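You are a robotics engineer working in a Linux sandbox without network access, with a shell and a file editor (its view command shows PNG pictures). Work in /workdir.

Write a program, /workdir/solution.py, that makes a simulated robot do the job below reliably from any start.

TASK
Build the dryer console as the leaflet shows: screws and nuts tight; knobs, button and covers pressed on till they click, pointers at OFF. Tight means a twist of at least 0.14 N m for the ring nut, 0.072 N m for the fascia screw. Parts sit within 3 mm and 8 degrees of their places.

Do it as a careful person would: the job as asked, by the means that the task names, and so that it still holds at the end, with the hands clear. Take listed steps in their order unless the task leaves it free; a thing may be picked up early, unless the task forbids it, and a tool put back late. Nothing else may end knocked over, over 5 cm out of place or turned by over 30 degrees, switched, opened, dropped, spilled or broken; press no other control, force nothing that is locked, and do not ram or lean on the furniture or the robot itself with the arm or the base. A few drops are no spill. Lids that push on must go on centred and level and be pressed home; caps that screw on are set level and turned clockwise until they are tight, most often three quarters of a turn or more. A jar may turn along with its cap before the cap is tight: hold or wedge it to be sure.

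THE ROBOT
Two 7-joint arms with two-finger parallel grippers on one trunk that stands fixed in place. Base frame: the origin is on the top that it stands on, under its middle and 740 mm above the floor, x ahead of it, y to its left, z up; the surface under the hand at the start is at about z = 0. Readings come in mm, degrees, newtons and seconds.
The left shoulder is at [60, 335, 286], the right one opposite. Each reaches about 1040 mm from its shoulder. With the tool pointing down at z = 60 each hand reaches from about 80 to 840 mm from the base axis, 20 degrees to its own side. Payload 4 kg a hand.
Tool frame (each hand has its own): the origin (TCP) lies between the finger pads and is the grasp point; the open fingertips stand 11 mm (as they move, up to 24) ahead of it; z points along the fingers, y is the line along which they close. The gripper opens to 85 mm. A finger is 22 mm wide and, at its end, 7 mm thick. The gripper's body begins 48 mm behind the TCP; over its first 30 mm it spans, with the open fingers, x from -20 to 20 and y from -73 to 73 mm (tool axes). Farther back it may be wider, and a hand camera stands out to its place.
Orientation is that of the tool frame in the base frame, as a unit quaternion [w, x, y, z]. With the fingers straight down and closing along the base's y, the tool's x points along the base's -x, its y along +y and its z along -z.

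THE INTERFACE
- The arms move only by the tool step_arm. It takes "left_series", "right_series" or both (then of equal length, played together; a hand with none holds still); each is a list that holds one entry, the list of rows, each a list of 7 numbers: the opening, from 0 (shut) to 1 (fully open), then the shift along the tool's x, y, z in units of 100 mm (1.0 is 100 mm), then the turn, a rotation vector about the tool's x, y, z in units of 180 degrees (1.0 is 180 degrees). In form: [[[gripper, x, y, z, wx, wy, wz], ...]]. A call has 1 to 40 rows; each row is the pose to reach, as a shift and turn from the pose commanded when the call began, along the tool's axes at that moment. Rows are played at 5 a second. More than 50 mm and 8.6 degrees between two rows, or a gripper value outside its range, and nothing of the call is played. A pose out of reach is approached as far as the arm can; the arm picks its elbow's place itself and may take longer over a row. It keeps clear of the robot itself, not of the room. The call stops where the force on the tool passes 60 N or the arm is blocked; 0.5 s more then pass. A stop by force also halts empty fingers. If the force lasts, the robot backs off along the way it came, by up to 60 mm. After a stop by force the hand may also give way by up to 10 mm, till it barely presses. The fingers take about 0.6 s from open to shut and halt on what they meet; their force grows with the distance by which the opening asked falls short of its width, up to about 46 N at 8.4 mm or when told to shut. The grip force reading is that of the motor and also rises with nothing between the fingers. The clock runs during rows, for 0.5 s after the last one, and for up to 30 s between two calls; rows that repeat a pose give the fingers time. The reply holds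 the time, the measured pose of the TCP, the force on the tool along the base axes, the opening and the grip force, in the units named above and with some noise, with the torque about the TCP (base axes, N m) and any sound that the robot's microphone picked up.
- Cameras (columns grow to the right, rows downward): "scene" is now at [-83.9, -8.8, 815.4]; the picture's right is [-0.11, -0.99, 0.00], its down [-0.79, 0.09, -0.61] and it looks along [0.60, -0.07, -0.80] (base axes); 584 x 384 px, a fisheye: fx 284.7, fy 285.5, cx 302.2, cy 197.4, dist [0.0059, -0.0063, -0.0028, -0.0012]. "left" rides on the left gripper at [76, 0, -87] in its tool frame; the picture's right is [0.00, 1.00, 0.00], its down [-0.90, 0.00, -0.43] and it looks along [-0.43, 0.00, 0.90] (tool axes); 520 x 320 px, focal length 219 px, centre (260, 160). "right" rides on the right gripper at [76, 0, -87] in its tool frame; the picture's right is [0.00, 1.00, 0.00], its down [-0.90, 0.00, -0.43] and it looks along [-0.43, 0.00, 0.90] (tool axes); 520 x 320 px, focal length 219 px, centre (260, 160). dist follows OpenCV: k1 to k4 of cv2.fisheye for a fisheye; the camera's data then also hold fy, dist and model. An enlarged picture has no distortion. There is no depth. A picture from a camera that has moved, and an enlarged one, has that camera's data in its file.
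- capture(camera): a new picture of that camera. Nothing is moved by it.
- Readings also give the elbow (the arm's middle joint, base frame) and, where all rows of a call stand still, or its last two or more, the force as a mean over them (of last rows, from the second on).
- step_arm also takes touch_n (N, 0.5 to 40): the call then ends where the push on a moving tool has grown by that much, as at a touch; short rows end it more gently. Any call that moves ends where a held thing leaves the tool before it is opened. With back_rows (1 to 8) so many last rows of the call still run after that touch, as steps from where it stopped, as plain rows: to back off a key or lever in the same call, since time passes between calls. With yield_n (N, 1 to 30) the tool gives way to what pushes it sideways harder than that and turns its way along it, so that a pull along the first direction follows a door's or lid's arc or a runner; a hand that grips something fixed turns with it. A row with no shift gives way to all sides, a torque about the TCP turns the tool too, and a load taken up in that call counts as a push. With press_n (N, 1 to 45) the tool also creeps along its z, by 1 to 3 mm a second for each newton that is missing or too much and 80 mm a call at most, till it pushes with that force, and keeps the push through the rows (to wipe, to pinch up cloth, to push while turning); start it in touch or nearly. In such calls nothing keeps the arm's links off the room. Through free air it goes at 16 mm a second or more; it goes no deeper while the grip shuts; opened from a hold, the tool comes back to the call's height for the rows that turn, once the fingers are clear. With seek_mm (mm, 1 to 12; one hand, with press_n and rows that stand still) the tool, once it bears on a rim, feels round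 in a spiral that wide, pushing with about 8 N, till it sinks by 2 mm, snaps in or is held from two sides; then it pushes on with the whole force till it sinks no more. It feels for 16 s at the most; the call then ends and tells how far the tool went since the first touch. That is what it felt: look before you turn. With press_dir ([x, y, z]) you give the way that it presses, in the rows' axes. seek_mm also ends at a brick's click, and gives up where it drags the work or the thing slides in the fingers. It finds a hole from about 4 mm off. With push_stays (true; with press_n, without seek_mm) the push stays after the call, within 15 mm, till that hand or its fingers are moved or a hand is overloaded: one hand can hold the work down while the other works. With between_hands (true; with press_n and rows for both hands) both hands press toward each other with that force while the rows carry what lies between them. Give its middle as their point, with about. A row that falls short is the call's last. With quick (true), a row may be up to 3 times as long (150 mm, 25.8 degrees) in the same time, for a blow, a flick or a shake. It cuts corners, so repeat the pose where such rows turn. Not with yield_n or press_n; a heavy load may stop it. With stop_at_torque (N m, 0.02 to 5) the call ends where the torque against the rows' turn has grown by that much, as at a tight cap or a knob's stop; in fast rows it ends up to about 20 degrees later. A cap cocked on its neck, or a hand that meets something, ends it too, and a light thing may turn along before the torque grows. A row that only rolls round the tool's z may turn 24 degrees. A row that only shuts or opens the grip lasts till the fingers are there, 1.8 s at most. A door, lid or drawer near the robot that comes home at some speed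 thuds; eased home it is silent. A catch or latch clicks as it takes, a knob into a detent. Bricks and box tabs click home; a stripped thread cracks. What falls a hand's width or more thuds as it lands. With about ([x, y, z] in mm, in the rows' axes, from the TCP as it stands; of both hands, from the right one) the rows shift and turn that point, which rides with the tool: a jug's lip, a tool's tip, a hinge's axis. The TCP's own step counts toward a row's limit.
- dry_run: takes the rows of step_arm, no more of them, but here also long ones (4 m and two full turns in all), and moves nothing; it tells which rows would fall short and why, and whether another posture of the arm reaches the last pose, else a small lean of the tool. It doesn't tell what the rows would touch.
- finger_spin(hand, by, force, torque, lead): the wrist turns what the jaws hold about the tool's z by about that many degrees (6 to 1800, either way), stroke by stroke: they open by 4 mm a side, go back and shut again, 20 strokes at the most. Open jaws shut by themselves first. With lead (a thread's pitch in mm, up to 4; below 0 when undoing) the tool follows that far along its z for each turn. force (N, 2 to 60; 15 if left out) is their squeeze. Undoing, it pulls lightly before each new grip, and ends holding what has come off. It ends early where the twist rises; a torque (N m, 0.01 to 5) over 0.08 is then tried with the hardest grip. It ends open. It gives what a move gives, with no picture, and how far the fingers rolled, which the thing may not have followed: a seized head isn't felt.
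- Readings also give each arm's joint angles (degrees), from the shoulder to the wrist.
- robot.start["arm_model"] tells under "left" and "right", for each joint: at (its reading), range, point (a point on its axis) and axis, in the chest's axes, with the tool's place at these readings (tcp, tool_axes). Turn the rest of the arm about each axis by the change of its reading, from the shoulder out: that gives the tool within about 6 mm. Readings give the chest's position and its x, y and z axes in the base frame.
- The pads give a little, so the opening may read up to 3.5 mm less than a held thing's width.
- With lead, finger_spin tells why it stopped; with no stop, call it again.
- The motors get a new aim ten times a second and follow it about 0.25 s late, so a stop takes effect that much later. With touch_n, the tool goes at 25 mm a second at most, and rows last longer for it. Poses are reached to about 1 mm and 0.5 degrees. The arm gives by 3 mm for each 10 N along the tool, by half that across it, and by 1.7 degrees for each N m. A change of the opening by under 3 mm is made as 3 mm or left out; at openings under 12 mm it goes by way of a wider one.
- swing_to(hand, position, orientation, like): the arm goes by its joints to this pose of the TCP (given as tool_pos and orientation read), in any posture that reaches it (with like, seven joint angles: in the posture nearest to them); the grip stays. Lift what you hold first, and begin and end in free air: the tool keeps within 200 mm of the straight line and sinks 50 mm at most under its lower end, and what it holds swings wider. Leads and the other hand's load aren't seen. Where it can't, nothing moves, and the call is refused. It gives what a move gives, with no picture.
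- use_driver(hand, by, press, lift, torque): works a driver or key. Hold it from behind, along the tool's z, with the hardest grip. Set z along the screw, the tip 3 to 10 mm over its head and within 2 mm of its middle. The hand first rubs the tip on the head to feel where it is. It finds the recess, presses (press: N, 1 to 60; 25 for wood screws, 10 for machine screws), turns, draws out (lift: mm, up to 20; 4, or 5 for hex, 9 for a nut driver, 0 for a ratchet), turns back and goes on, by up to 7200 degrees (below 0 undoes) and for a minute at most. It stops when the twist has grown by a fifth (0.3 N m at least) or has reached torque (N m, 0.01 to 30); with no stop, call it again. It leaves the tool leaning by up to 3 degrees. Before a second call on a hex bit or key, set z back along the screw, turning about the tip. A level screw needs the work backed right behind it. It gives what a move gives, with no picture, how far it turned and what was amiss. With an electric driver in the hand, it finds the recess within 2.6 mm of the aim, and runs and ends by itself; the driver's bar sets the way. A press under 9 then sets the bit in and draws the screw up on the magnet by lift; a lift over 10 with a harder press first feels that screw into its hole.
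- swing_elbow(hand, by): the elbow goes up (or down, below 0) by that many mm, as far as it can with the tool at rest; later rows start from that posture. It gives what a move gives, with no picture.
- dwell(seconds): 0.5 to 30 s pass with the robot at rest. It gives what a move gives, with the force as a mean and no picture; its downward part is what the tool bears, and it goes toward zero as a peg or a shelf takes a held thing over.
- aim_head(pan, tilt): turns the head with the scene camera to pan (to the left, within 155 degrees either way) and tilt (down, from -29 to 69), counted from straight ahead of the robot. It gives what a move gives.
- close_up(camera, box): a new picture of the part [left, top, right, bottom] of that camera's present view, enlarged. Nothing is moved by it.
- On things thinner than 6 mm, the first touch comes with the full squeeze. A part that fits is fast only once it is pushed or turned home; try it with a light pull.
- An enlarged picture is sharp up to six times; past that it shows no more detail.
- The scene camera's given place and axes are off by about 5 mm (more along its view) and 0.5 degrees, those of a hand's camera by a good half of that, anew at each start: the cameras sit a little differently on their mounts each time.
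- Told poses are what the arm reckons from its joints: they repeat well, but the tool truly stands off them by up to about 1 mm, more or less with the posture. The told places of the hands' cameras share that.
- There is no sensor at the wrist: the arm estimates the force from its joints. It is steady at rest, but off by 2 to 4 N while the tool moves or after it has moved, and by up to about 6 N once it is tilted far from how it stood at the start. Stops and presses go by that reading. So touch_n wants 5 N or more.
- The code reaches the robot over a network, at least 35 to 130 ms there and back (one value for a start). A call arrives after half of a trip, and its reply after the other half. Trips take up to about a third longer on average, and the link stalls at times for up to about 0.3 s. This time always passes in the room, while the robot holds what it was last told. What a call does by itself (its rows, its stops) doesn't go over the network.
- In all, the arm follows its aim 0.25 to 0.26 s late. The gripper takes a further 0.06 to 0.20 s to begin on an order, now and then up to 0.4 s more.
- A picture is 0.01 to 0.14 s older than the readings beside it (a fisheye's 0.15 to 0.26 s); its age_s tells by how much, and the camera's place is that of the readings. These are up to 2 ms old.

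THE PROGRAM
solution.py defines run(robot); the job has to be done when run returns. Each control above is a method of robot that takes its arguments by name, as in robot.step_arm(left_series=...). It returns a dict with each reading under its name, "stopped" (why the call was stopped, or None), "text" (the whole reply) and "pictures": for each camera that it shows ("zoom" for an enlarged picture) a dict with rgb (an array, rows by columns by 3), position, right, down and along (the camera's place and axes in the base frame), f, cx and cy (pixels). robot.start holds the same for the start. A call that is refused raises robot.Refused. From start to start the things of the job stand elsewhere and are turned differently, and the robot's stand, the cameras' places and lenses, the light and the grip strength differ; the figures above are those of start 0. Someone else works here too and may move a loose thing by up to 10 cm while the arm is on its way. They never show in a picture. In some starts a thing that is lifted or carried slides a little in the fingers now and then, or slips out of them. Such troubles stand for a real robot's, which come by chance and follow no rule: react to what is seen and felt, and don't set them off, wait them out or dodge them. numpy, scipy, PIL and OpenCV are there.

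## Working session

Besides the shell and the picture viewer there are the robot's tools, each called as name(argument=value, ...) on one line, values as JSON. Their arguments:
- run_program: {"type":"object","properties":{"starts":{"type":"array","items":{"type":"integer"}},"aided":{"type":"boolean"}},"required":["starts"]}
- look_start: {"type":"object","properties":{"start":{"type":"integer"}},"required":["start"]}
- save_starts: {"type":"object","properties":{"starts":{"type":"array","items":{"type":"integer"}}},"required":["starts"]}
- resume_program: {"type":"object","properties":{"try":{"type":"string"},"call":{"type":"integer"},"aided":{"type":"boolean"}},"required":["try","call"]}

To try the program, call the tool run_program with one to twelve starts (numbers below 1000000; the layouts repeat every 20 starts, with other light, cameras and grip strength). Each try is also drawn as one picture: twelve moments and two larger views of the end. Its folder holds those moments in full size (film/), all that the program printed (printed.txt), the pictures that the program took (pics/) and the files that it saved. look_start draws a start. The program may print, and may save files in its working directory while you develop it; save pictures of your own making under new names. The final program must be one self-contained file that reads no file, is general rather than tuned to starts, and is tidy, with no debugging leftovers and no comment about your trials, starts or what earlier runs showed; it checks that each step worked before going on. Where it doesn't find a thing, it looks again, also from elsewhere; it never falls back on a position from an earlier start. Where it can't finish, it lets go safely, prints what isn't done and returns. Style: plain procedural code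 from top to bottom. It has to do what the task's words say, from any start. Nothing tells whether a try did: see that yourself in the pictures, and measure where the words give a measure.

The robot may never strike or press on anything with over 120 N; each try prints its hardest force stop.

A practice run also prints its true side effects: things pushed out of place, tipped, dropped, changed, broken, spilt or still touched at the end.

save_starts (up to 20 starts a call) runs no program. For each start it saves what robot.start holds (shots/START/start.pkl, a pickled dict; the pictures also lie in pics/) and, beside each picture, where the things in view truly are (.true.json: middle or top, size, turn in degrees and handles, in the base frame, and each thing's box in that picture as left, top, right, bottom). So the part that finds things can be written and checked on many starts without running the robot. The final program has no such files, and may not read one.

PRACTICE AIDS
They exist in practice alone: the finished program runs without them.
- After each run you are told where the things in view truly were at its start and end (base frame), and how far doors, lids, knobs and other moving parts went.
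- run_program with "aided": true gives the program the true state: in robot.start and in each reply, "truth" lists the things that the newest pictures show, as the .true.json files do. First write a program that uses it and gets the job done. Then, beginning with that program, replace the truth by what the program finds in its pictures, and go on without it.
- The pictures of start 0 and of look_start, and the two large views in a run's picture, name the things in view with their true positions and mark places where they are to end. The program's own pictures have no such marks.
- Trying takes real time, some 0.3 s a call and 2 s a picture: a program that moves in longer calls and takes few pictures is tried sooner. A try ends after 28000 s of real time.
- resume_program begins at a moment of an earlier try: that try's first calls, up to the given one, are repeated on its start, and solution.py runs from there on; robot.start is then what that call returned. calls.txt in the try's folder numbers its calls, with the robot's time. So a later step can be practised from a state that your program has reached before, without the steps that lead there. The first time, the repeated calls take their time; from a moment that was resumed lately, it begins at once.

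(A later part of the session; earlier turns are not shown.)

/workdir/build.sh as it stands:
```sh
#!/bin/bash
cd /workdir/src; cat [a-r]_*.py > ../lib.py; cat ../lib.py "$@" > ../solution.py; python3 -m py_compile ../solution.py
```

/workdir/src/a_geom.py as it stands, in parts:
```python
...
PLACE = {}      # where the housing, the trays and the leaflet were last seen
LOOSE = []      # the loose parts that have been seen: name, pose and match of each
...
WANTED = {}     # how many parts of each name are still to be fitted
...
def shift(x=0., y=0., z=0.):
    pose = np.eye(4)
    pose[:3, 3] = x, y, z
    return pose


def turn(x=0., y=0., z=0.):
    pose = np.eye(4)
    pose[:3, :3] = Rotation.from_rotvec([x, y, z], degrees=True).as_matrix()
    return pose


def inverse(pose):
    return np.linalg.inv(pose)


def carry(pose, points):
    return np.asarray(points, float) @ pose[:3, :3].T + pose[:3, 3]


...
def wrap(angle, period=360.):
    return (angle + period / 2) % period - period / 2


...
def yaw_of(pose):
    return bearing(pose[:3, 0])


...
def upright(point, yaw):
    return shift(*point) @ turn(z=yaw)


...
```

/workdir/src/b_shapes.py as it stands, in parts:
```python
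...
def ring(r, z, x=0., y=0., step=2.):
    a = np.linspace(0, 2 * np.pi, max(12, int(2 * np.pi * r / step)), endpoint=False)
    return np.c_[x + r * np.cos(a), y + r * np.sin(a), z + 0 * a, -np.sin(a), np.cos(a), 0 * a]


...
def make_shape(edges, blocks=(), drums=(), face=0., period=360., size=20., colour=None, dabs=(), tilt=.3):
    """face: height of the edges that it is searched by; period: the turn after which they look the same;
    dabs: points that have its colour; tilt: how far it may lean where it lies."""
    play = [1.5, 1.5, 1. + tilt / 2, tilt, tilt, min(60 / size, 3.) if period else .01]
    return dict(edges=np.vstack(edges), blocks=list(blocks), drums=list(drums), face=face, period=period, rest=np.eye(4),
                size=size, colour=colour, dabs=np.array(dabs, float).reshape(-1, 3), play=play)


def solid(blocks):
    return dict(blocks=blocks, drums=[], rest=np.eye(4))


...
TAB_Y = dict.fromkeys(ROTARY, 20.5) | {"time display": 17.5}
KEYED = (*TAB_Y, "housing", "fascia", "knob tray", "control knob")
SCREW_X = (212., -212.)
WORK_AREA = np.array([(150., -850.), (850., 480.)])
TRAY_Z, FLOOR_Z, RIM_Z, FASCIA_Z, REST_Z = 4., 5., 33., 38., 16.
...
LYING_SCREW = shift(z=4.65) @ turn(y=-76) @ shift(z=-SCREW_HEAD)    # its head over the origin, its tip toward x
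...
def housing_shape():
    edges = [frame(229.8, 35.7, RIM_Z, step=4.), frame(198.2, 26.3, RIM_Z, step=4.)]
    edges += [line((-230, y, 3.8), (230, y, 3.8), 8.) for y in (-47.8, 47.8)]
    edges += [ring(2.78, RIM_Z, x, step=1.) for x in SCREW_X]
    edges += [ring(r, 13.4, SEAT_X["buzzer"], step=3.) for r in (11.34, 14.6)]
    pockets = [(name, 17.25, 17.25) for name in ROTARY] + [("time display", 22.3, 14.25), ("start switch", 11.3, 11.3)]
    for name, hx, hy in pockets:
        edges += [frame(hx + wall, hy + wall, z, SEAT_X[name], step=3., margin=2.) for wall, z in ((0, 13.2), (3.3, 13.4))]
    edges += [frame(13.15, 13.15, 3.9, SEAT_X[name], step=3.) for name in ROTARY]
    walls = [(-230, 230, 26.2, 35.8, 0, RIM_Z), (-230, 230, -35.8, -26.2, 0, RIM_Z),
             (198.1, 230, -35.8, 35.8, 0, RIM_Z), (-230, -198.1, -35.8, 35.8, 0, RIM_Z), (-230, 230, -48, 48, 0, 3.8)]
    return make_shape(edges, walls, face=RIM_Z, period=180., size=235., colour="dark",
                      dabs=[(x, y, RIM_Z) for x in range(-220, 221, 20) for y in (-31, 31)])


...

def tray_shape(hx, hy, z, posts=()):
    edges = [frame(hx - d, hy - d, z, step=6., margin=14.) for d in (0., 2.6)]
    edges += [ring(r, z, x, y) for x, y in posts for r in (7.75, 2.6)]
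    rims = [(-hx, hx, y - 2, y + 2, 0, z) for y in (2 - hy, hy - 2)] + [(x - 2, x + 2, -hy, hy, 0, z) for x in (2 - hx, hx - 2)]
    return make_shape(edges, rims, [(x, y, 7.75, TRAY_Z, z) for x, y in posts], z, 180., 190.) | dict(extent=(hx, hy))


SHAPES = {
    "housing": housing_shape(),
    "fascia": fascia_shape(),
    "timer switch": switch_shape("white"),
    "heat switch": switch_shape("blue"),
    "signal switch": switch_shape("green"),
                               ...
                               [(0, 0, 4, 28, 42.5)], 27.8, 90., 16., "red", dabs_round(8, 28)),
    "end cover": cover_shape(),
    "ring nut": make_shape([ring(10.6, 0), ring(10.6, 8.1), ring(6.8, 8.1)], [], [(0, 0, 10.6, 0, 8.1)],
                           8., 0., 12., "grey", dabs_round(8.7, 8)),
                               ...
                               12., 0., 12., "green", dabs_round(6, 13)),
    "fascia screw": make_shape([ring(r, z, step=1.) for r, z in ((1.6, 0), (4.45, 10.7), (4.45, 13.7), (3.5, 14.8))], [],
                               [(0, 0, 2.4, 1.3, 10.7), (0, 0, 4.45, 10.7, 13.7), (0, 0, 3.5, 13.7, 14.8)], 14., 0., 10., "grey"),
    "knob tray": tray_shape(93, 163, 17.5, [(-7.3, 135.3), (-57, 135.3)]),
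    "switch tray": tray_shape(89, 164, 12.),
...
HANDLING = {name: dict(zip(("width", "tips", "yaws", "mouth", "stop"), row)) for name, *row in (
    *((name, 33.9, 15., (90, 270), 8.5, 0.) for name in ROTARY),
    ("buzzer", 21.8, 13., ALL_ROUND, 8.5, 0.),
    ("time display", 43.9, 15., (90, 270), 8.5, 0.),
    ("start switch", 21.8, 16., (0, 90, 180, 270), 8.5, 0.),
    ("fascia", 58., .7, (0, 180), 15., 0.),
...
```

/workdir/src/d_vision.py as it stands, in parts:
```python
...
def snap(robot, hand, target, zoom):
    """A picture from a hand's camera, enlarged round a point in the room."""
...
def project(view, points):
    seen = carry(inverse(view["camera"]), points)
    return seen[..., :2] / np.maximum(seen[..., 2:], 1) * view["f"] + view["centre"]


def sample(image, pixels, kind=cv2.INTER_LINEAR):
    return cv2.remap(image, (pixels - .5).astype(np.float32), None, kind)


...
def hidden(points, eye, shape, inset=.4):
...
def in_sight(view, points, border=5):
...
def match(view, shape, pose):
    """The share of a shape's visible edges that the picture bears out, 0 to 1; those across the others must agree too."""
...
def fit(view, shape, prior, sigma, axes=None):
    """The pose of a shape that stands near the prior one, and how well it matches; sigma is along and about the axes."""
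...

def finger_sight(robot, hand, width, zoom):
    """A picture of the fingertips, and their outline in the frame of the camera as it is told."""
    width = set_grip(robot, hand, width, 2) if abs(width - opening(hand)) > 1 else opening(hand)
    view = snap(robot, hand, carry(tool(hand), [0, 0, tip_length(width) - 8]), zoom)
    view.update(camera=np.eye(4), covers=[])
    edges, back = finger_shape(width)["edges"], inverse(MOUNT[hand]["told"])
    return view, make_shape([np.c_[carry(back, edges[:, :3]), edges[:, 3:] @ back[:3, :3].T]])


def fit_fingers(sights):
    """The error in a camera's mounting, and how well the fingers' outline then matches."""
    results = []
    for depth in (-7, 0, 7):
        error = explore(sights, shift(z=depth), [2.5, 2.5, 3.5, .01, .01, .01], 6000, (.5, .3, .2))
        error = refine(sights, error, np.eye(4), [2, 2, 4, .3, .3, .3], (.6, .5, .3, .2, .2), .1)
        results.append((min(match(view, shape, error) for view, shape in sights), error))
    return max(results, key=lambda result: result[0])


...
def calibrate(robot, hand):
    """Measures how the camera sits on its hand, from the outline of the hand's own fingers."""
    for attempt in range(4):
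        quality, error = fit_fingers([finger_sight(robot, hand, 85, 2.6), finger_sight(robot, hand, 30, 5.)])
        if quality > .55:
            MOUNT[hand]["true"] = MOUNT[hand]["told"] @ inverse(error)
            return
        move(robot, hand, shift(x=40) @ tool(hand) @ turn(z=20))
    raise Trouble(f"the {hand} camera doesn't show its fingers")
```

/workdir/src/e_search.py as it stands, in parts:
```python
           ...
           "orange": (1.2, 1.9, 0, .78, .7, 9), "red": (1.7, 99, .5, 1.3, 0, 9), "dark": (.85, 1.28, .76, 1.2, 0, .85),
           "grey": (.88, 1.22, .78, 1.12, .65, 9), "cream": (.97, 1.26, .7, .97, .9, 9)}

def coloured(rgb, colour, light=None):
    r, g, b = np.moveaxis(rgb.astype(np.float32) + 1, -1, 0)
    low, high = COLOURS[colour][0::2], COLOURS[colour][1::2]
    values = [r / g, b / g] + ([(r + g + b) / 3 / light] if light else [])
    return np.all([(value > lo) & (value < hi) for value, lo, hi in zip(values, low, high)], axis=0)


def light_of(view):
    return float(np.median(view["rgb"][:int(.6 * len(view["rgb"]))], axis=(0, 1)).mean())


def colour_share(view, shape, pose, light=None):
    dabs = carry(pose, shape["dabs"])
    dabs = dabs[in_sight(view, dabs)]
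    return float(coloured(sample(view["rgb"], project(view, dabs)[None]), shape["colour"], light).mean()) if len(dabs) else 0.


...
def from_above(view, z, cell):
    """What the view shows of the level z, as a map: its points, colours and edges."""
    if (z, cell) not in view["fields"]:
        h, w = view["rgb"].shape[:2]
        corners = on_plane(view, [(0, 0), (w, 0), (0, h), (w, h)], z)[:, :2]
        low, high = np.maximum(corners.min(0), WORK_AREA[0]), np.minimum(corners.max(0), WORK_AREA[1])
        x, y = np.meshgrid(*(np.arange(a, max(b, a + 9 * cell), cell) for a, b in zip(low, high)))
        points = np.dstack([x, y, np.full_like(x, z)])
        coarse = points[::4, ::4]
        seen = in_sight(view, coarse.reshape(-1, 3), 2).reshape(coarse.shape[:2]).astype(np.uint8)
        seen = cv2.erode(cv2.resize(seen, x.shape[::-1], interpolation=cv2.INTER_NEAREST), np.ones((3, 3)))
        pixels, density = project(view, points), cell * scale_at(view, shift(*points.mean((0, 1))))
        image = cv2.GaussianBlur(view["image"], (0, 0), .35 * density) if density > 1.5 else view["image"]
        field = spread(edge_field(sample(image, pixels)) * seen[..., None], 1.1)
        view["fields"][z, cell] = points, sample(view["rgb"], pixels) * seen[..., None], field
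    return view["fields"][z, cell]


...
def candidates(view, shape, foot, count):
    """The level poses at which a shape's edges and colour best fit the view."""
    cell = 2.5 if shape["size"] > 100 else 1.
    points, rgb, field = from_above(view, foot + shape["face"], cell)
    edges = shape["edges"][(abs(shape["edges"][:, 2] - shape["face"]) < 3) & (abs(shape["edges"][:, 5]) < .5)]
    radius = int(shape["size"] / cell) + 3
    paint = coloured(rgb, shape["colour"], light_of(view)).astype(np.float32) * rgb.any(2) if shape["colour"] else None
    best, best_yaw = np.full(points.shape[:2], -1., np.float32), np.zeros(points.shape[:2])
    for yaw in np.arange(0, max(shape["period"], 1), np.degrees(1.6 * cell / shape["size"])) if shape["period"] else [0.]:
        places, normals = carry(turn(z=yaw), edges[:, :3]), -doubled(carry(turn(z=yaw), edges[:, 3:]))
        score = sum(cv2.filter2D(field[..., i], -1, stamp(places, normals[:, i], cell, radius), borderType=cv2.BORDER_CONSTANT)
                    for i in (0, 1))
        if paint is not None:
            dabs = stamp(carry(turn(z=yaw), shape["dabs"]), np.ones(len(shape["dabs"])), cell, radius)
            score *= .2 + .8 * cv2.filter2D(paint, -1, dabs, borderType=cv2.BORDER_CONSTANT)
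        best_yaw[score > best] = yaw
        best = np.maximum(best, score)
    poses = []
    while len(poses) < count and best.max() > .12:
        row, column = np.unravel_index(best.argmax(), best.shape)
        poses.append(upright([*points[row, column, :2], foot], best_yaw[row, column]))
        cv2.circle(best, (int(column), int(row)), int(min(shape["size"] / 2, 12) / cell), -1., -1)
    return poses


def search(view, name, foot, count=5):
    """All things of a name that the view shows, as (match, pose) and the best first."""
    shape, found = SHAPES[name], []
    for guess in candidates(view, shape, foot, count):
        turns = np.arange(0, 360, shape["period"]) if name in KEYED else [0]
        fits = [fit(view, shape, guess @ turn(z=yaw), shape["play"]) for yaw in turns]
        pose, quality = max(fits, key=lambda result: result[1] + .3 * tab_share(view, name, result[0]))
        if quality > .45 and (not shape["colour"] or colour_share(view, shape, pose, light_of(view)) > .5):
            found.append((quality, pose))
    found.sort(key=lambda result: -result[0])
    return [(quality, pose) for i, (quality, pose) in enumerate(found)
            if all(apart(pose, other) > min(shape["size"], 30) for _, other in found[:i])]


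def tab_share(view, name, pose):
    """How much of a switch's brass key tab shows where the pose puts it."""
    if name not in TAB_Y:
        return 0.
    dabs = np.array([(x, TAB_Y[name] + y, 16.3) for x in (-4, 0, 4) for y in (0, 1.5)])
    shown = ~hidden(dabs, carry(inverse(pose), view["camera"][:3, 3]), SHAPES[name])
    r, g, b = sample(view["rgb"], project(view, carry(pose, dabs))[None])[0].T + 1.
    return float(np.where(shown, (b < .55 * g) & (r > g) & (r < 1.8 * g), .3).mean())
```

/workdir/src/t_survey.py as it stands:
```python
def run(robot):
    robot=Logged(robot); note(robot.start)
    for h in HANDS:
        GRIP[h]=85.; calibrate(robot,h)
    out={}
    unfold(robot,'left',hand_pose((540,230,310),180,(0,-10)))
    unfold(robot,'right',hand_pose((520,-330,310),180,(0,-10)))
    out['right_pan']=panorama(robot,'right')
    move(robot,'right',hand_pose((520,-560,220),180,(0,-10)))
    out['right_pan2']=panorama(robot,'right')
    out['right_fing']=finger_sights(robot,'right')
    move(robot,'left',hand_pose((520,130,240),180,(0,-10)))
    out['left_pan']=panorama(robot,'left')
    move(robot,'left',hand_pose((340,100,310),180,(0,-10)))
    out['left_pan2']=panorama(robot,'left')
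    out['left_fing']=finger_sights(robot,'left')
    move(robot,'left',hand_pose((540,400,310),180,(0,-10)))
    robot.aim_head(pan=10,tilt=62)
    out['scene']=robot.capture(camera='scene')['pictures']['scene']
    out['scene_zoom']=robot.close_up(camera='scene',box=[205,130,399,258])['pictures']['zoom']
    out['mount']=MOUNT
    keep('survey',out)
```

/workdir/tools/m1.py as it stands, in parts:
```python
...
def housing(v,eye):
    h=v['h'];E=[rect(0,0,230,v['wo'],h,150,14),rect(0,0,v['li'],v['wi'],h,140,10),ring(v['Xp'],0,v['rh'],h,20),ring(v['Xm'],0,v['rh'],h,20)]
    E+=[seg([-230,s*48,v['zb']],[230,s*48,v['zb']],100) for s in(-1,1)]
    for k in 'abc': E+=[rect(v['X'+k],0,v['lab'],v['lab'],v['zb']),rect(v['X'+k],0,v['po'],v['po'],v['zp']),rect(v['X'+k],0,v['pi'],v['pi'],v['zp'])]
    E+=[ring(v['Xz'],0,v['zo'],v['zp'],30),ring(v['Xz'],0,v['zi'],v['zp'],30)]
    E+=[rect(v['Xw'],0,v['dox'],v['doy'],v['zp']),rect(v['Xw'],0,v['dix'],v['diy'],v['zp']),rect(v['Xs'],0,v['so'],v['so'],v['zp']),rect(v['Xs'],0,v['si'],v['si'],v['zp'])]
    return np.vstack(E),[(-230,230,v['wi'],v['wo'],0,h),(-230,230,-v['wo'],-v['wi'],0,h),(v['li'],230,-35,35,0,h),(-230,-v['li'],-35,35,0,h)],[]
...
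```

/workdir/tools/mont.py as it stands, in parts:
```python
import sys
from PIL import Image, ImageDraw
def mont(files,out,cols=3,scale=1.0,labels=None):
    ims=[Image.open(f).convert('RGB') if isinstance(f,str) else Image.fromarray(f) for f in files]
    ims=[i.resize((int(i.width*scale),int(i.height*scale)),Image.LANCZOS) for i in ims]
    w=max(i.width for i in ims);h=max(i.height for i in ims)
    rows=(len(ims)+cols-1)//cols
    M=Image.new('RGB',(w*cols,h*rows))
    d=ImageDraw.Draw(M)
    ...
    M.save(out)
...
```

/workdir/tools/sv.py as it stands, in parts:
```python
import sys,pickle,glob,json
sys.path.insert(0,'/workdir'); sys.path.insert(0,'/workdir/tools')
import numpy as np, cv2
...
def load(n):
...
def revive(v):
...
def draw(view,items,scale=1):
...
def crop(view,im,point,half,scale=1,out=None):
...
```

```bash
cd /workdir/src
python3 - <<'EOF'
s=open('e_search.py').read()
s=s.replace('''           "grey": (.88, 1.22, .78, 1.12, .65, 9), "cream": (.97, 1.26, .7, .97, .9, 9)}''','''           "grey": (.88, 1.22, .78, 1.12, .65, 9), "cream": (.97, 1.26, .7, .97, .9, 9), "paper": (.9, 1.25, .78, 1.1, .85, 9)}''')
s=s.replace('''    if (z, cell) not in view["fields"]:
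''','''    key = z, cell, len(view["covers"])
    if key not in view["fields"]:
''').replace('view["fields"][z, cell]','view["fields"][key]')
s=s.replace('''        coarse = points[::4, ::4]
''','''        coarse = points[1::3, 1::3]
''')
a=s.index('def search(')
s=s[:a]+'''def tab_share(view, name, pose):
    """How much of a switch's brass key tab shows where the pose puts it."""
    dabs = np.array([(x, TAB_Y[name] + y, 16.3) for x in (-4, 0, 4) for y in (0, 1.5)])
    shown = ~hidden(dabs, carry(inverse(pose), view["camera"][:3, 3]), SHAPES[name]) & in_sight(view, carry(pose, dabs))
    r, g, b = sample(view["rgb"], project(view, carry(pose, dabs))[None])[0].T + 1.
    return float(np.where(shown, (b < .55 * g) & (r > g) & (r < 1.8 * g), .35).mean())


def pointer_angle(view, pose):
    """The angle from a knob's y to the white bar on its top."""
    angles, radii = np.meshgrid(np.radians(np.arange(360.)), np.arange(5, 12.5, .5))
    spots = np.dstack([-radii * np.sin(angles), radii * np.cos(angles), 26 + 0 * radii])
    light = np.median(sample(view["image"], project(view, carry(pose, spots))).sum(2), axis=0)
    near = abs(wrap(np.arange(360.) - light.argmax())) < 25
    weights = np.maximum(light - (light.max() + np.median(light)) / 2, 0) * near
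    return np.degrees(np.angle(weights @ np.exp(1j * angles[0])))


def fit_part(view, name, prior, sigma, axes=None):
    """Like fit, with the part's tab or pointer turned to where the picture shows it."""
    pose, quality = fit(view, SHAPES[name], prior, sigma, axes)
    if name in TAB_Y:
        turns = np.arange(0, 360, SHAPES[name]["period"])
        pose = max((pose @ turn(z=yaw) for yaw in turns), key=lambda turned: tab_share(view, name, turned))
    if name == "control knob":
        pose = pose @ turn(z=pointer_angle(view, pose))
    return pose, quality


def search(view, name, foot, count=5):
    """All upright things of a name that the view shows, as (pose, match) and the best first."""
    shape, found = SHAPES[name], []
    for guess in candidates(view, shape, foot, count):
        turns = (0, 180) if name in KEYED and shape["size"] > 100 else (0,)
        pose, quality = max((fit_part(view, name, guess @ turn(z=yaw), shape["play"]) for yaw in turns), key=match_of)
        if quality > .45 and (not shape["colour"] or colour_share(view, shape, pose, light_of(view)) > .5):
            found.append((pose, quality))
    return sorted(found, key=match_of, reverse=True)


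def search_leaflet(view):
    """The leaflet's stand, found by the left end of its white foot edge, as a list like that of search."""
    points, rgb, _ = from_above(view, 5., 2.5)
    paper = cv2.morphologyEx(coloured(rgb, "paper", light_of(view)).astype(np.uint8), cv2.MORPH_OPEN, np.ones((2, 2)))
    _, labels, stats, _ = cv2.connectedComponentsWithStats(cv2.dilate(paper, np.ones((3, 3))))
    found = []
    for label in 1 + np.argsort(-stats[1:, cv2.CC_STAT_AREA])[:4]:
        fronts = []
        for yaw in np.arange(50, 130, .5):
            spots = carry(turn(z=-yaw), points[(labels == label) & (paper > 0)])
            fronts.append((yaw, spots[spots[:, 1] < np.percentile(spots[:, 1], .3) + 5]))
        yaw, front = max(fronts, key=lambda pair: len(pair[1]))
        guess = turn(z=yaw) @ shift(front[:, 0].max() - 210, front[:, 1].min())
        found.append(fit(view, SHAPES["leaflet"], guess, [4, 2, .5, .3, .1, .5]))
    return sorted((result for result in found if result[1] > .5), key=match_of, reverse=True)


def specks(view, count):
    """The places where something of a screw's size stands out from what is round it."""
    points, rgb, _ = from_above(view, TRAY_Z, 1.)
    ground = cv2.medianBlur(rgb, 21)
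    bare = rgb.any(2) & (ground[..., 0] > .9 * ground[..., 1]) & (ground.mean(2) > .4 * light_of(view))
    contrast = np.linalg.norm(np.sqrt(rgb.astype(np.float32)) - np.sqrt(ground.astype(np.float32)), axis=2)
    contrast *= cv2.erode(bare.astype(np.uint8), np.ones((5, 5)))
    radius = np.hypot(*np.mgrid[-16:17, -16:17])
    disc, rim = radius < 6, abs(radius - 13) < 3
    score = cv2.filter2D(contrast, -1, disc / disc.sum() - 1.5 * rim / rim.sum())
    places = []
    while len(places) < count and score.max() > .5:
        row, column = np.unravel_index(score.argmax(), score.shape)
        places.append(points[row, column])
        cv2.circle(score, (int(column), int(row)), 9, 0., -1)
    return places


def fit_lying_screw(view, point, level):
    """The best fit of a screw that lies at a point, whichever way it points."""
    fits = []
    for yaw in range(0, 360, 30):
        axes = upright([*point[:2], level], yaw)
        fits.append(fit(view, SHAPES["fascia screw"], axes @ shift(x=-3) @ LYING_SCREW, [2, 2, .5, .01, 1, 10], axes))
    return max(fits, key=match_of)


'''
open('e_search.py','w').write(s)
s=open('d_vision.py').read()
s=s.replace('''def finger_sight(''','''def match_of(result):
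    return result[1]


def finger_sight(''').replace("results.append((min(match(view, shape, error) for view, shape in sights), error))\n    return max(results, key=lambda result: result[0])","results.append((error, min(match(view, shape, error) for view, shape in sights)))\n    return max(results, key=match_of)").replace("quality, error = fit_fingers","error, quality = fit_fingers")
open('d_vision.py','w').write(s)
EOF
cat > f_world.py <<'EOF'
# ---------------------------------------------------------------- what stands where

def things(but=None):
    """Pose and shape of all that has been seen."""
    return [(pose, SHAPES[name]) for name, pose in PLACE.items()] + \
           [(part["pose"], SHAPES[part["name"]]) for part in LOOSE if part is not but]


def add_to_housing(name, seat):
    """From now on the part counts as a piece of the housing."""
    housing, part, (x, y, z) = SHAPES["housing"], SHAPES[name], seat[:3, 3]
    edges = housing["edges"]
    if name == "fascia":
        edges = edges[(abs(edges[:, :3]) > [222, 29, FASCIA_Z - .5]).any(1)]
    housing["edges"] = np.vstack([edges, part["edges"] + [x, y, z, 0, 0, 0]])
    housing["blocks"] += [np.add(block, [x, x, y, y, z, z]) for block in part["blocks"]]
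    housing["drums"] += [np.add(drum, [x, y, 0, z, z]) for drum in part["drums"]]
    WANTED[name] -= 1


def lies_on(name, point, hx, hy):
    return name in PLACE and (abs(carry(inverse(PLACE[name]), point)[:2]) < [hx, hy]).all()


def level_at(point):
    """The height of the surface under a point."""
    if lies_on("housing", point, 230, 36):
        return RIM_Z if WANTED["fascia"] else FASCIA_Z
    return TRAY_Z if any(lies_on(tray, point, *SHAPES[tray]["extent"]) for tray in TRAYS.values()) else 0.


def clearance(points, obstacles):
    """How far the nearest of the points stays from the obstacles, 20 mm at most."""
    least = 20.
    for pose, shape in obstacles:
        local = carry(inverse(pose @ shape["rest"]), points)
        local = local[np.linalg.norm(local[:, :2], axis=1) < 1.5 * shape["size"] + 20]
        if not len(local):
            continue
        for block in shape["blocks"]:
            least = min(least, np.maximum(block[0::2] - local, local - block[1::2]).max(1).min())
        for x, y, r, _, top in shape["drums"]:
            least = min(least, np.maximum(np.linalg.norm(local[:, :2] - [x, y], axis=1) - r, local[:, 2] - top).min())
    return least


def middle_of(name, pose):
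    return carry(pose, [0, 0, SHAPES[name]["face"] * .6])


def remember(name, pose, quality):
    """Notes a loose part, unless something that matches better stands in its place."""
    rivals = [part for part in LOOSE if np.linalg.norm(middle_of(part["name"], part["pose"]) - middle_of(name, pose))
              < min(SHAPES[name]["size"], SHAPES[part["name"]]["size"], 25) * .8 + 2]
    if all(part["name"] == name or part["match"] < quality for part in rivals):
        for part in rivals:
            forget(part)
        LOOSE.append(dict(name=name, pose=pose, match=quality))


def forget(part):
    LOOSE[:] = [other for other in LOOSE if other is not part]


def note_fixture(view, name):
    """Checks that a large thing is still where it was, or else searches the view for it."""
    if name in PLACE and fit(view, SHAPES[name], PLACE[name], [2, 2, 1, .2, .2, .4])[1] > .45:
        return True
    found = search_leaflet(view) if name == "leaflet" else search(view, name, 0., 2)
    for pose, quality in found:
        side = carry(inverse(PLACE["housing"]), pose[:3, 3])[0] if "housing" in PLACE else 0
        if quality > .5 and {TRAYS["left"]: side > 0, TRAYS["right"]: side < 0}.get(name, True):
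            PLACE[name] = upright([*pose[:2, 3], 0], yaw_of(pose))
            return True
    return False


def note_parts(robot, hand, view):
    """Searches a wide view for the parts that are still wanted."""
    view["covers"] += [(pose, SHAPES[name]) for name, pose in PLACE.items()]
    if "housing" in PLACE:
        view["covers"].append((PLACE["housing"], solid([(-230, 230, -36, 36, 0, FASCIA_Z)])))
    for name, count in WANTED.items():
        if count and name != "fascia screw":
            for pose, quality in search(view, name, REST_Z if name == "fascia" else TRAY_Z, count + 2)[::-1]:
                remember(name, pose, quality)
    if WANTED["fascia screw"] and hand == "left":
        view["covers"] += things()
        for point in specks(view, 8):
            pose, quality = fit_lying_screw(snap(robot, hand, point, 6.), point, level_at(point))
            if quality > .5:
                remember("fascia screw", pose, quality)


EOF
sed -i 's/^SCREW_X = (212., -212.)/SCREW_X = 212.\nTRAYS = {"left": "knob tray", "right": "switch tray"}/; s/for x in SCREW_X\]/for x in (-SCREW_X, SCREW_X)]/' b_shapes.py
mv g_handle.py ../old/; cd ..; ./build.sh
cat > /tmp/t5.py <<'EOF'
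import sys,time; sys.path.insert(0,'/workdir/tools')
from sv import *
np.set_printoptions(precision=1,suppress=True,linewidth=170)
P=pickle.load(open('/workdir/view/pans.pkl','rb'))
rows=[]
for n in map(int,sys.argv[1:]):
    PLACE.clear(); LOOSE.clear(); WANTED.update({k:1 for k in HANDLING}|{'fascia screw':0,'ring nut':3,'control knob':3,'end cover':2})
    t=time.time(); ims=[]
    for k in ('right_pan','right_pan2','left_pan','left_pan2'):
        v=revive(P[n][k]); hand=k.split('_')[0]; v['covers']=[(p,s|dict(rest=np.eye(4))) for p,s in v['covers']]
        for name in ('housing',TRAYS[hand])+(('leaflet',) if k=='left_pan2' else ()): note_fixture(v,name)
        note_parts(None,hand,v)
        if k=='left_pan2':
            v['covers']+=things()
            for p in specks(v,8):
                c=crop(v,v['rgb'],p,20,1,80).copy(); ims.append(c)
        v.pop('image'); v.pop('fields')
    ims+=[np.zeros((80,80,3),np.uint8)]*(8-len(ims)); rows.append(np.hstack(ims)); cv2.putText(rows[-1],str(n),(2,75),0,.6,(0,0,255),2)
    import collections
    D=collections.defaultdict(list)
    for p in LOOSE: D[p['name']].append(f"{p['match']:.2f}"+(f"/{yaw_of(p['pose']):.0f}" if p['name'] in KEYED else ''))
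    print(n,f'{time.time()-t:.0f}s',[f'{k[:4]}{yaw_of(p):.0f}' for k,p in PLACE.items()],' '.join(k[:7]+':'+','.join(D[k]) for k in HANDLING if k!='fascia screw'),flush=True)
cv2.imwrite(f'/workdir/view/s{sys.argv[1]}.png',np.vstack(rows)[...,::-1])
EOF
(OMP_NUM_THREADS=1 python3 /tmp/t5.py 0 1 2 3 4 5 6 7 8 9 > /tmp/o1 2>&1 &  OMP_NUM_THREADS=1 python3 /tmp/t5.py 10 11 12 13 14 15 16 17 18 19 > /tmp/o2 2>&1; wait); cat /tmp/o1 /tmp/o2
```

```text
Still running in the background as job /tmp/bash_jobs.1000/22538180eef2 (pid 4420).
```

```bash
cat /tmp/o1 /tmp/o2
```

```text
0 74s ['hous99', 'swit96', 'knob94', 'leaf94'] timer s:0.63/96 heat sw:0.66/96 signal :0.57/96 buzzer:0.73 time di:0.45/7,0.79/96 start s:0.68 fascia:0.46/93,0.83/93 ring nu:0.72,0.77,0.79 start b:0.71 control:0.77/93,0.80/94,0.70/94 end cov:0.72,0.83,0.50
1 78s ['hous89', 'swit90', 'knob-89', 'leaf89'] timer s:0.65/90 heat sw:0.60/-0 signal :0.64/90 buzzer:0.76 time di:0.68/90 start s:0.71 fascia:0.74/80 ring nu:0.72,0.72,0.75,0.45 start b:0.61 control:0.68/90,0.79/89,0.83/90 end cov:0.60,0.69
2 72s ['hous83', 'swit88', 'knob92'] timer s:0.63/89 heat sw:0.59/88 signal :0.66/89 buzzer:0.70 time di:0.68/89 start s:0.73 fascia:0.76/88 ring nu:0.67,0.80,0.77 start b:0.64 control:0.68/93,0.74/94,0.66/92 end cov:0.66,0.74,0.46,0.52
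3 74s ['hous88', 'swit89', 'knob96'] timer s:0.58/90 heat sw:0.57/179 signal :0.66/89 buzzer:0.71 time di:0.70/90 start s:0.68 fascia:0.80/80 ring nu:0.77,0.79,0.79 start b:0.68 control:0.73/97,0.62/95,0.66/96 end cov:0.67,0.49,0.68
4 74s ['hous81', 'swit90', 'knob88', 'leaf90'] timer s:0.59/91 heat sw:0.57/90 signal :0.56/90 buzzer:0.75 time di:0.68/91 start s:0.74 fascia:0.74/98 ring nu:0.81,0.85,0.83 start b:0.67 control:0.66/90,0.75/88,0.62/89 end cov:0.55,0.68,0.75,0.51
5 76s ['hous86', 'swit88', 'knob-90', 'leaf92'] timer s:0.64/88 heat sw:0.62/88 signal :0.68/88 buzzer:0.77 time di:0.73/88 start s:0.72 fascia:0.85/81 ring nu:0.49,0.82,0.87,0.50 start b:0.65 control:0.73/91,0.75/91 end cov:0.66,0.66
6 75s ['hous92', 'swit91', 'knob89', 'leaf93'] timer s:0.63/91 heat sw:0.57/90 signal :0.62/91 buzzer:0.71 time di:0.76/91 start s:0.72 fascia:0.79/97 ring nu:0.84,0.87,0.79 start b:0.69 control:0.66/89,0.70/89,0.63/89 end cov:0.69,0.77,0.47
7 73s ['hous87', 'swit93', 'knob89', 'leaf93'] timer s:0.66/93 heat sw:0.66/93 signal :0.62/94 buzzer:0.75 time di:0.73/93 start s:0.67 fascia:0.83/96 ring nu:0.67,0.75,0.72 start b:0.70 control:0.74/87,0.80/87,0.74/89 end cov:0.72,0.47,0.63,0.47
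8 71s ['hous91', 'swit93', 'knob-85', 'leaf99'] timer s:0.72/93 heat sw:0.62/93 signal :0.66/93 buzzer:0.79 time di:0.75/93 start s:0.70 fascia:0.82/92,0.45/92 ring nu:0.71,0.69,0.75 start b:0.73 control:0.75/94,0.77/93,0.73/94 end cov:0.61,0.47,0.48,0.72,0.47
10 74s ['hous97', 'swit95', 'knob95', 'leaf105'] timer s:0.66/95 heat sw:0.68/95 signal : buzzer:0.70 time di:0.45/7,0.81/96 start s:0.70 fascia:0.51/86,0.51/86,0.84/86 ring nu:0.74,0.76,0.79 start b:0.72 control:0.74/94,0.78/94,0.71/94 end cov:0.79,0.81,0.48
11 77s ['hous97', 'swit92', 'knob89', 'leaf101'] timer s:0.71/92 heat sw:0.66/92 signal :0.69/92 buzzer:0.85 time di:0.78/92 start s:0.74 fascia:0.52/85,0.85/85 ring nu:0.52,0.78,0.81,0.84 start b:0.73 control:0.77/89,0.80/90,0.72/88 end cov:0.73,0.73,0.51
12 75s ['hous100', 'swit97', 'knob99'] timer s:0.66/96 heat sw:0.68/96 signal :0.61/96 buzzer:0.71 time di:0.78/97 start s:0.65 fascia:0.82/98 ring nu:0.83,0.88,0.82 start b:0.66 control:0.71/100,0.73/101,0.75/100 end cov:0.64,0.71,0.46
13 74s ['hous88', 'swit92', 'knob92'] timer s:0.60/92 heat sw:0.57/92 signal :0.58/92 buzzer:0.77 time di:0.68/92 start s:0.66 fascia:0.75/86 ring nu:0.84,0.88,0.79 start b:0.65 control:0.70/93,0.78/93,0.45/96 end cov:0.73,0.76
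14 74s ['hous96', 'swit95', 'knob102'] timer s:0.63/95 heat sw:0.66/95 signal :0.63/95 buzzer:0.76 time di:0.74/95 start s:0.67 fascia:0.84/102 ring nu:0.77,0.78,0.85 start b:0.62 control:0.73/103,0.64/103,0.69/103 end cov:0.78,0.80,0.45,0.50
15 76s ['hous87', 'swit91', 'knob87', 'leaf86'] timer s:0.60/91 heat sw:0.54/1 signal :0.64/92 buzzer:0.75 time di:0.71/91 start s:0.65 fascia:0.85/90 ring nu:0.82,0.84,0.53,0.80 start b:0.68 control:0.71/88,0.76/86,0.76/87 end cov:0.68,0.73
16 82s [] timer s:0.73/87 heat sw:0.65/88 signal :0.71/87 buzzer:0.78 time di:0.79/87,0.54/116 start s:0.77 fascia:0.51/81 ring nu:0.45,0.72,0.76,0.75 start b:0.46,0.64 control:0.70/89,0.75/156 end cov:0.71,0.52,0.75,0.77,0.52,0.56,0.63,0.45,0.49,0.57,0.58
17 75s ['hous91', 'swit90', 'knob-96', 'leaf89'] timer s:0.68/90 heat sw:0.66/90 signal :0.71/90 buzzer:0.83 time di:0.75/90 start s:0.72 fascia:0.84/86 ring nu:0.72,0.76,0.78,0.46,0.47 start b:0.68 control:0.69/84,0.80/83,0.82/84 end cov:0.68,0.71,0.47,0.76
18 69s ['hous87', 'swit89', 'knob90', 'leaf90'] timer s:0.68/89 heat sw:0.56/-1 signal :0.65/90 buzzer:0.74 time di:0.46/-1,0.76/89 start s:0.71 fascia:0.84/97 ring nu:0.78,0.82,0.77 start b:0.67 control:0.68/92,0.70/94,0.67/90 end cov:0.73,0.75,0.71
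```

```bash
cd /workdir; python3 -c "
import sys; sys.path.insert(0,'tools')
from mont import mont
import cv2,numpy as np,time,os
while not (os.path.exists('view/s0.png') and os.path.exists('view/s10.png')): time.sleep(3)
cv2.imwrite('view/a.png',np.hstack([cv2.imread('view/s0.png'),np.full((800,20,3),255,np.uint8),cv2.imread('view/s10.png')]))"; OMP_NUM_THREADS=1 python3 -m cProfile -s tottime /tmp/t5.py 14 | head -22 | cut -c1-150
```

```text
14 77s ['hous96', 'swit95', 'knob102', 'leaf93'] timer s:0.63/95 heat sw:0.66/95 signal :0.63/95 buzzer:0.76 time di:0.74/95 start s:0.67 fascia:0.84/
         2457464 function calls (2436434 primitive calls) in 77.561 seconds

   Ordered by: internal time

   ncalls  tottime  percall  cumtime  percall filename:lineno(function)
     6172   58.964    0.010   58.964    0.010 {filter2D}
   103592    5.975    0.000    5.975    0.000 {method 'reduce' of 'numpy.ufunc' objects}
    45315    1.748    0.000    1.758    0.000 lib.py:51(carry)
     9404    1.425    0.000    2.405    0.000 lib.py:422(project)
     8671    1.389    0.000    5.205    0.001 lib.py:436(hidden)
       47    1.206    0.026   68.085    1.449 lib.py:696(candidates)
      174    0.976    0.006    5.857    0.034 lib.py:525(explore)
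     3178    0.715    0.000    0.715    0.000 {remap}
       45    0.466    0.010    1.815    0.040 lib.py:487(edge_field)
      777    0.274    0.000    0.274    0.000 {method 'partition' of 'numpy.ndarray' objects}
     2853    0.272    0.000   41.014    0.014 {built-in method builtins.sum}
     3178    0.241    0.000    1.076    0.000 lib.py:427(sample)
     9743    0.216    0.000    0.282    0.000 lib.py:41(turn)
    39421    0.169    0.000    0.169    0.000 {method 'astype' of 'numpy.ndarray' objects}
      196    0.161    0.001    0.163    0.001 _shape_base_impl.py:676(dstack)
     6171    0.141    0.000    0.361    0.000 lib.py:688(stamp)
```

View /workdir/view/a.png

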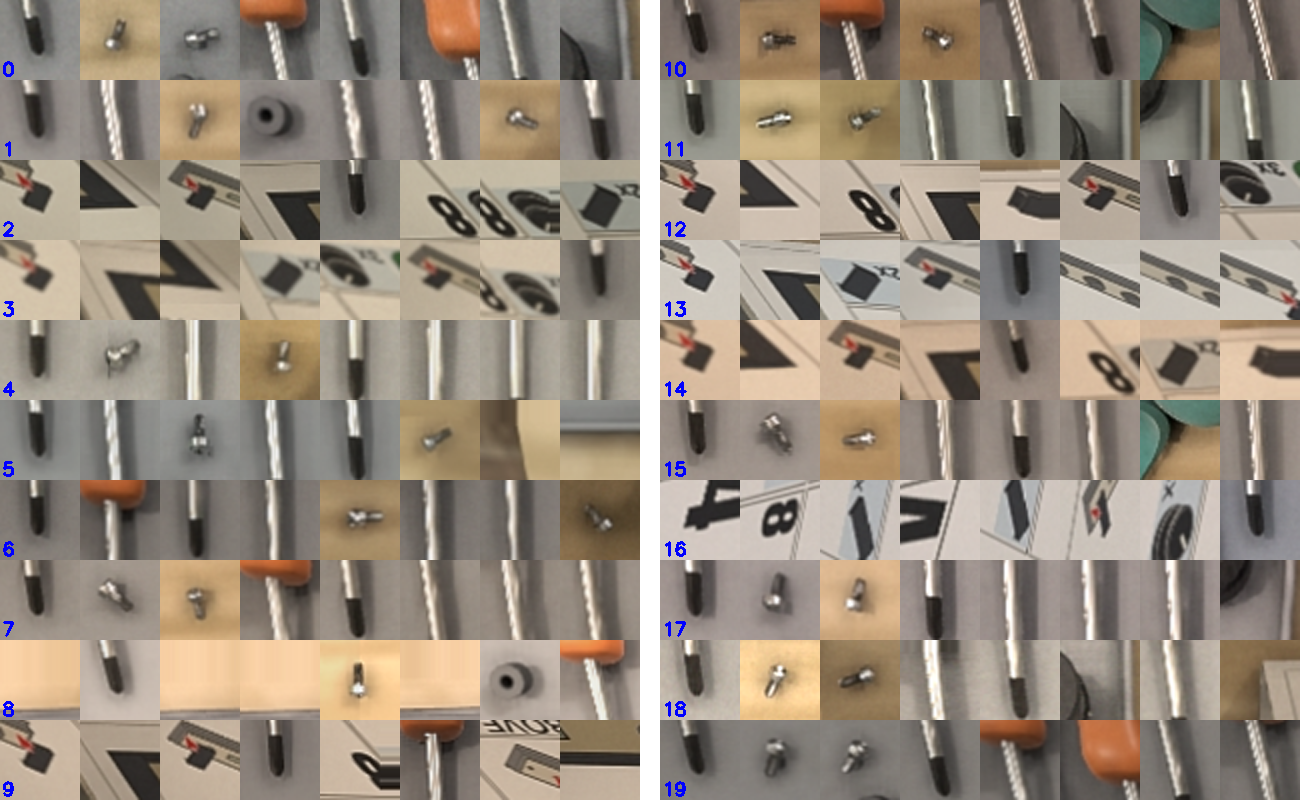

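```bash
cd /workdir/src
python3 - <<'EOF'
def sub(f,a,b,cnt=1):
    s=open(f).read(); assert a in s,(f,a); open(f,'w').write(s.replace(a,b,cnt))
f='e_search.py'
sub(f,'''its points, colours and edges."""''','''its points, colours and edges, and where it is seen."""''')
sub(f,'''points, sample(view["rgb"], pixels) * seen[..., None], field''','''points, sample(view["rgb"], pixels), field, seen > 0''')
sub(f,'''    cell = 2.5 if shape["size"] > 100 else 1.
    points, rgb, field = from_above(view, foot + shape["face"], cell)
''','''    cell = shape["cell"]
    points, rgb, field, seen = from_above(view, foot + shape["face"], cell)
''')
sub(f,'''    paint = coloured(rgb, shape["colour"], light_of(view)).astype(np.float32) * rgb.any(2) if shape["colour"] else None
''','''    paint = (coloured(rgb, shape["colour"], light_of(view)) & seen).astype(np.float32) if shape["colour"] else None
    if paint is not None and cv2.blur(paint, (7, 7)).max() < .4:
        return []
''')
sub(f,'''        poses.append(upright([*points[row, column, :2], foot], best_yaw[row, column]))''','''        poses.append(upright([*points[row, column, :2], foot], 90 + wrap(best_yaw[row, column] - 90, shape["period"] or 1)))''')
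sub(f,'''    points, rgb, _ = from_above(view, 5., 2.5)
    paper = cv2.morphologyEx(coloured(rgb, "paper", light_of(view)).astype(np.uint8),''','''    points, rgb, _, seen = from_above(view, 5., 2.5)
    paper = cv2.morphologyEx((coloured(rgb, "paper", light_of(view)) & seen).astype(np.uint8),''')
s=open(f).read()
a=s.index('    points, rgb, _ = from_above(view, TRAY_Z, 1.)'); b=s.index('    places = []')
s=s[:a]+'''    points, rgb, _, seen = from_above(view, TRAY_Z, 1.)
    ground = cv2.medianBlur(rgb, 21)
    bare = seen & (ground[..., 0] > .9 * ground[..., 1]) & (ground.mean(2) > .4 * light_of(view))
    contrast = np.linalg.norm(np.sqrt(rgb.astype(np.float32)) - np.sqrt(ground.astype(np.float32)), axis=2)
    contrast = cv2.GaussianBlur(contrast * cv2.erode(bare.astype(np.uint8), np.ones((3, 3))), (0, 0), 2.5)
    steps = ring(13, 0, step=3.)[:13, :2].round().astype(int)
    lines = [np.minimum(np.roll(contrast, step, (0, 1)), np.roll(contrast, -step, (0, 1))) for step in steps]
    score = contrast - 1.3 * np.max(lines, axis=0)
'''+s[b:]
open(f,'w').write(s)
f='b_shapes.py'
sub(f,'''    play = [1.5, 1.5, 1. + tilt / 2, tilt, tilt, min(60 / size, 3.) if period else .01]''','''    cell = float(np.clip(size / 19, 1., 4.))
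    play = [max(cell, 1.5), max(cell, 1.5), 1.5 + tilt / 2, tilt, tilt, np.degrees(cell / size) if period else .01]''')
sub(f,'dabs=np.array(dabs, float).reshape(-1, 3), play=play)','dabs=np.array(dabs, float).reshape(-1, 3), cell=cell, play=play)')
sub(f,'''def tray_shape(hx, hy, z, posts=()):''','''def tray_shape(hx, hy, z):''')
sub(f,'''    edges += [ring(r, z, x, y) for x, y in posts for r in (7.75, 2.6)]
''','')
sub(f,'make_shape(edges, rims, [(x, y, 7.75, TRAY_Z, z) for x, y in posts], z, 180., 190.)','make_shape(edges, rims, [], z, 180., 190.)')
sub(f,'''    "knob tray": tray_shape(93, 163, 17.5, [(-7.3, 135.3), (-57, 135.3)]),''','''    "post": make_shape([ring(7.75, 0), ring(7.75, 13.5), ring(2.6, 13.5, step=1.)], [], [(0, 0, 7.75, 0, 13.5)], 13.5, 0., 9.),
    "knob tray": tray_shape(93, 163, 17.5),''')
sub(f,'"fascia", "knob tray", "control knob")','"fascia", "control knob")')
sub('f_world.py','''    if WANTED["fascia screw"] and hand == "left":
''','''    for pose, quality in search(view, "post", TRAY_Z, 6) if hand == "left" else []:
        if level_at(pose[:3, 3]) == TRAY_Z:
            remember("post", pose, quality)
    if WANTED["fascia screw"] and hand == "left":
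''')
EOF
cd ..; ./build.sh; cat > /tmp/a.py <<'EOF'
import sys; sys.path.insert(0,'/workdir/tools')
from sv import *
np.set_printoptions(precision=1,suppress=True)
PP=pickle.load(open('/workdir/view/pans.pkl','rb'))
ims=[]
f0=lib.fit
def fit(*a):
    r=f0(*a); R.append(r); return r
lib.fit=fit
for n in (2,3,9,12,13,14):
    v=revive(PP[n]['left_pan2']); v['covers']=[(p,s|dict(rest=np.eye(4))) for p,s in v['covers']]
    R=[]; search_leaflet(v); print(n,[round(q,2) for p,q in R])
    ims.append(draw(v,[(SHAPES['leaflet'],p,(255,0,0)) for p,q in R[:2]])[150:,550:])
mont(ims,'/workdir/view/a.png',3,.9)
EOF
python3 /tmp/a.py
```

```text
2 [0.0, 0.0, 0.0, 0.33]
3 [0.0, 0.23, 0.0, 0.0]
9 [0.0, 0.0, 0.13, 0.0]
12 [0.0, 0.0, 0.0, 0.02]
13 [0.0, 0.32, 0.07, 0.04]
14 [0.0, 0.0, 0.0, 0.11]
```

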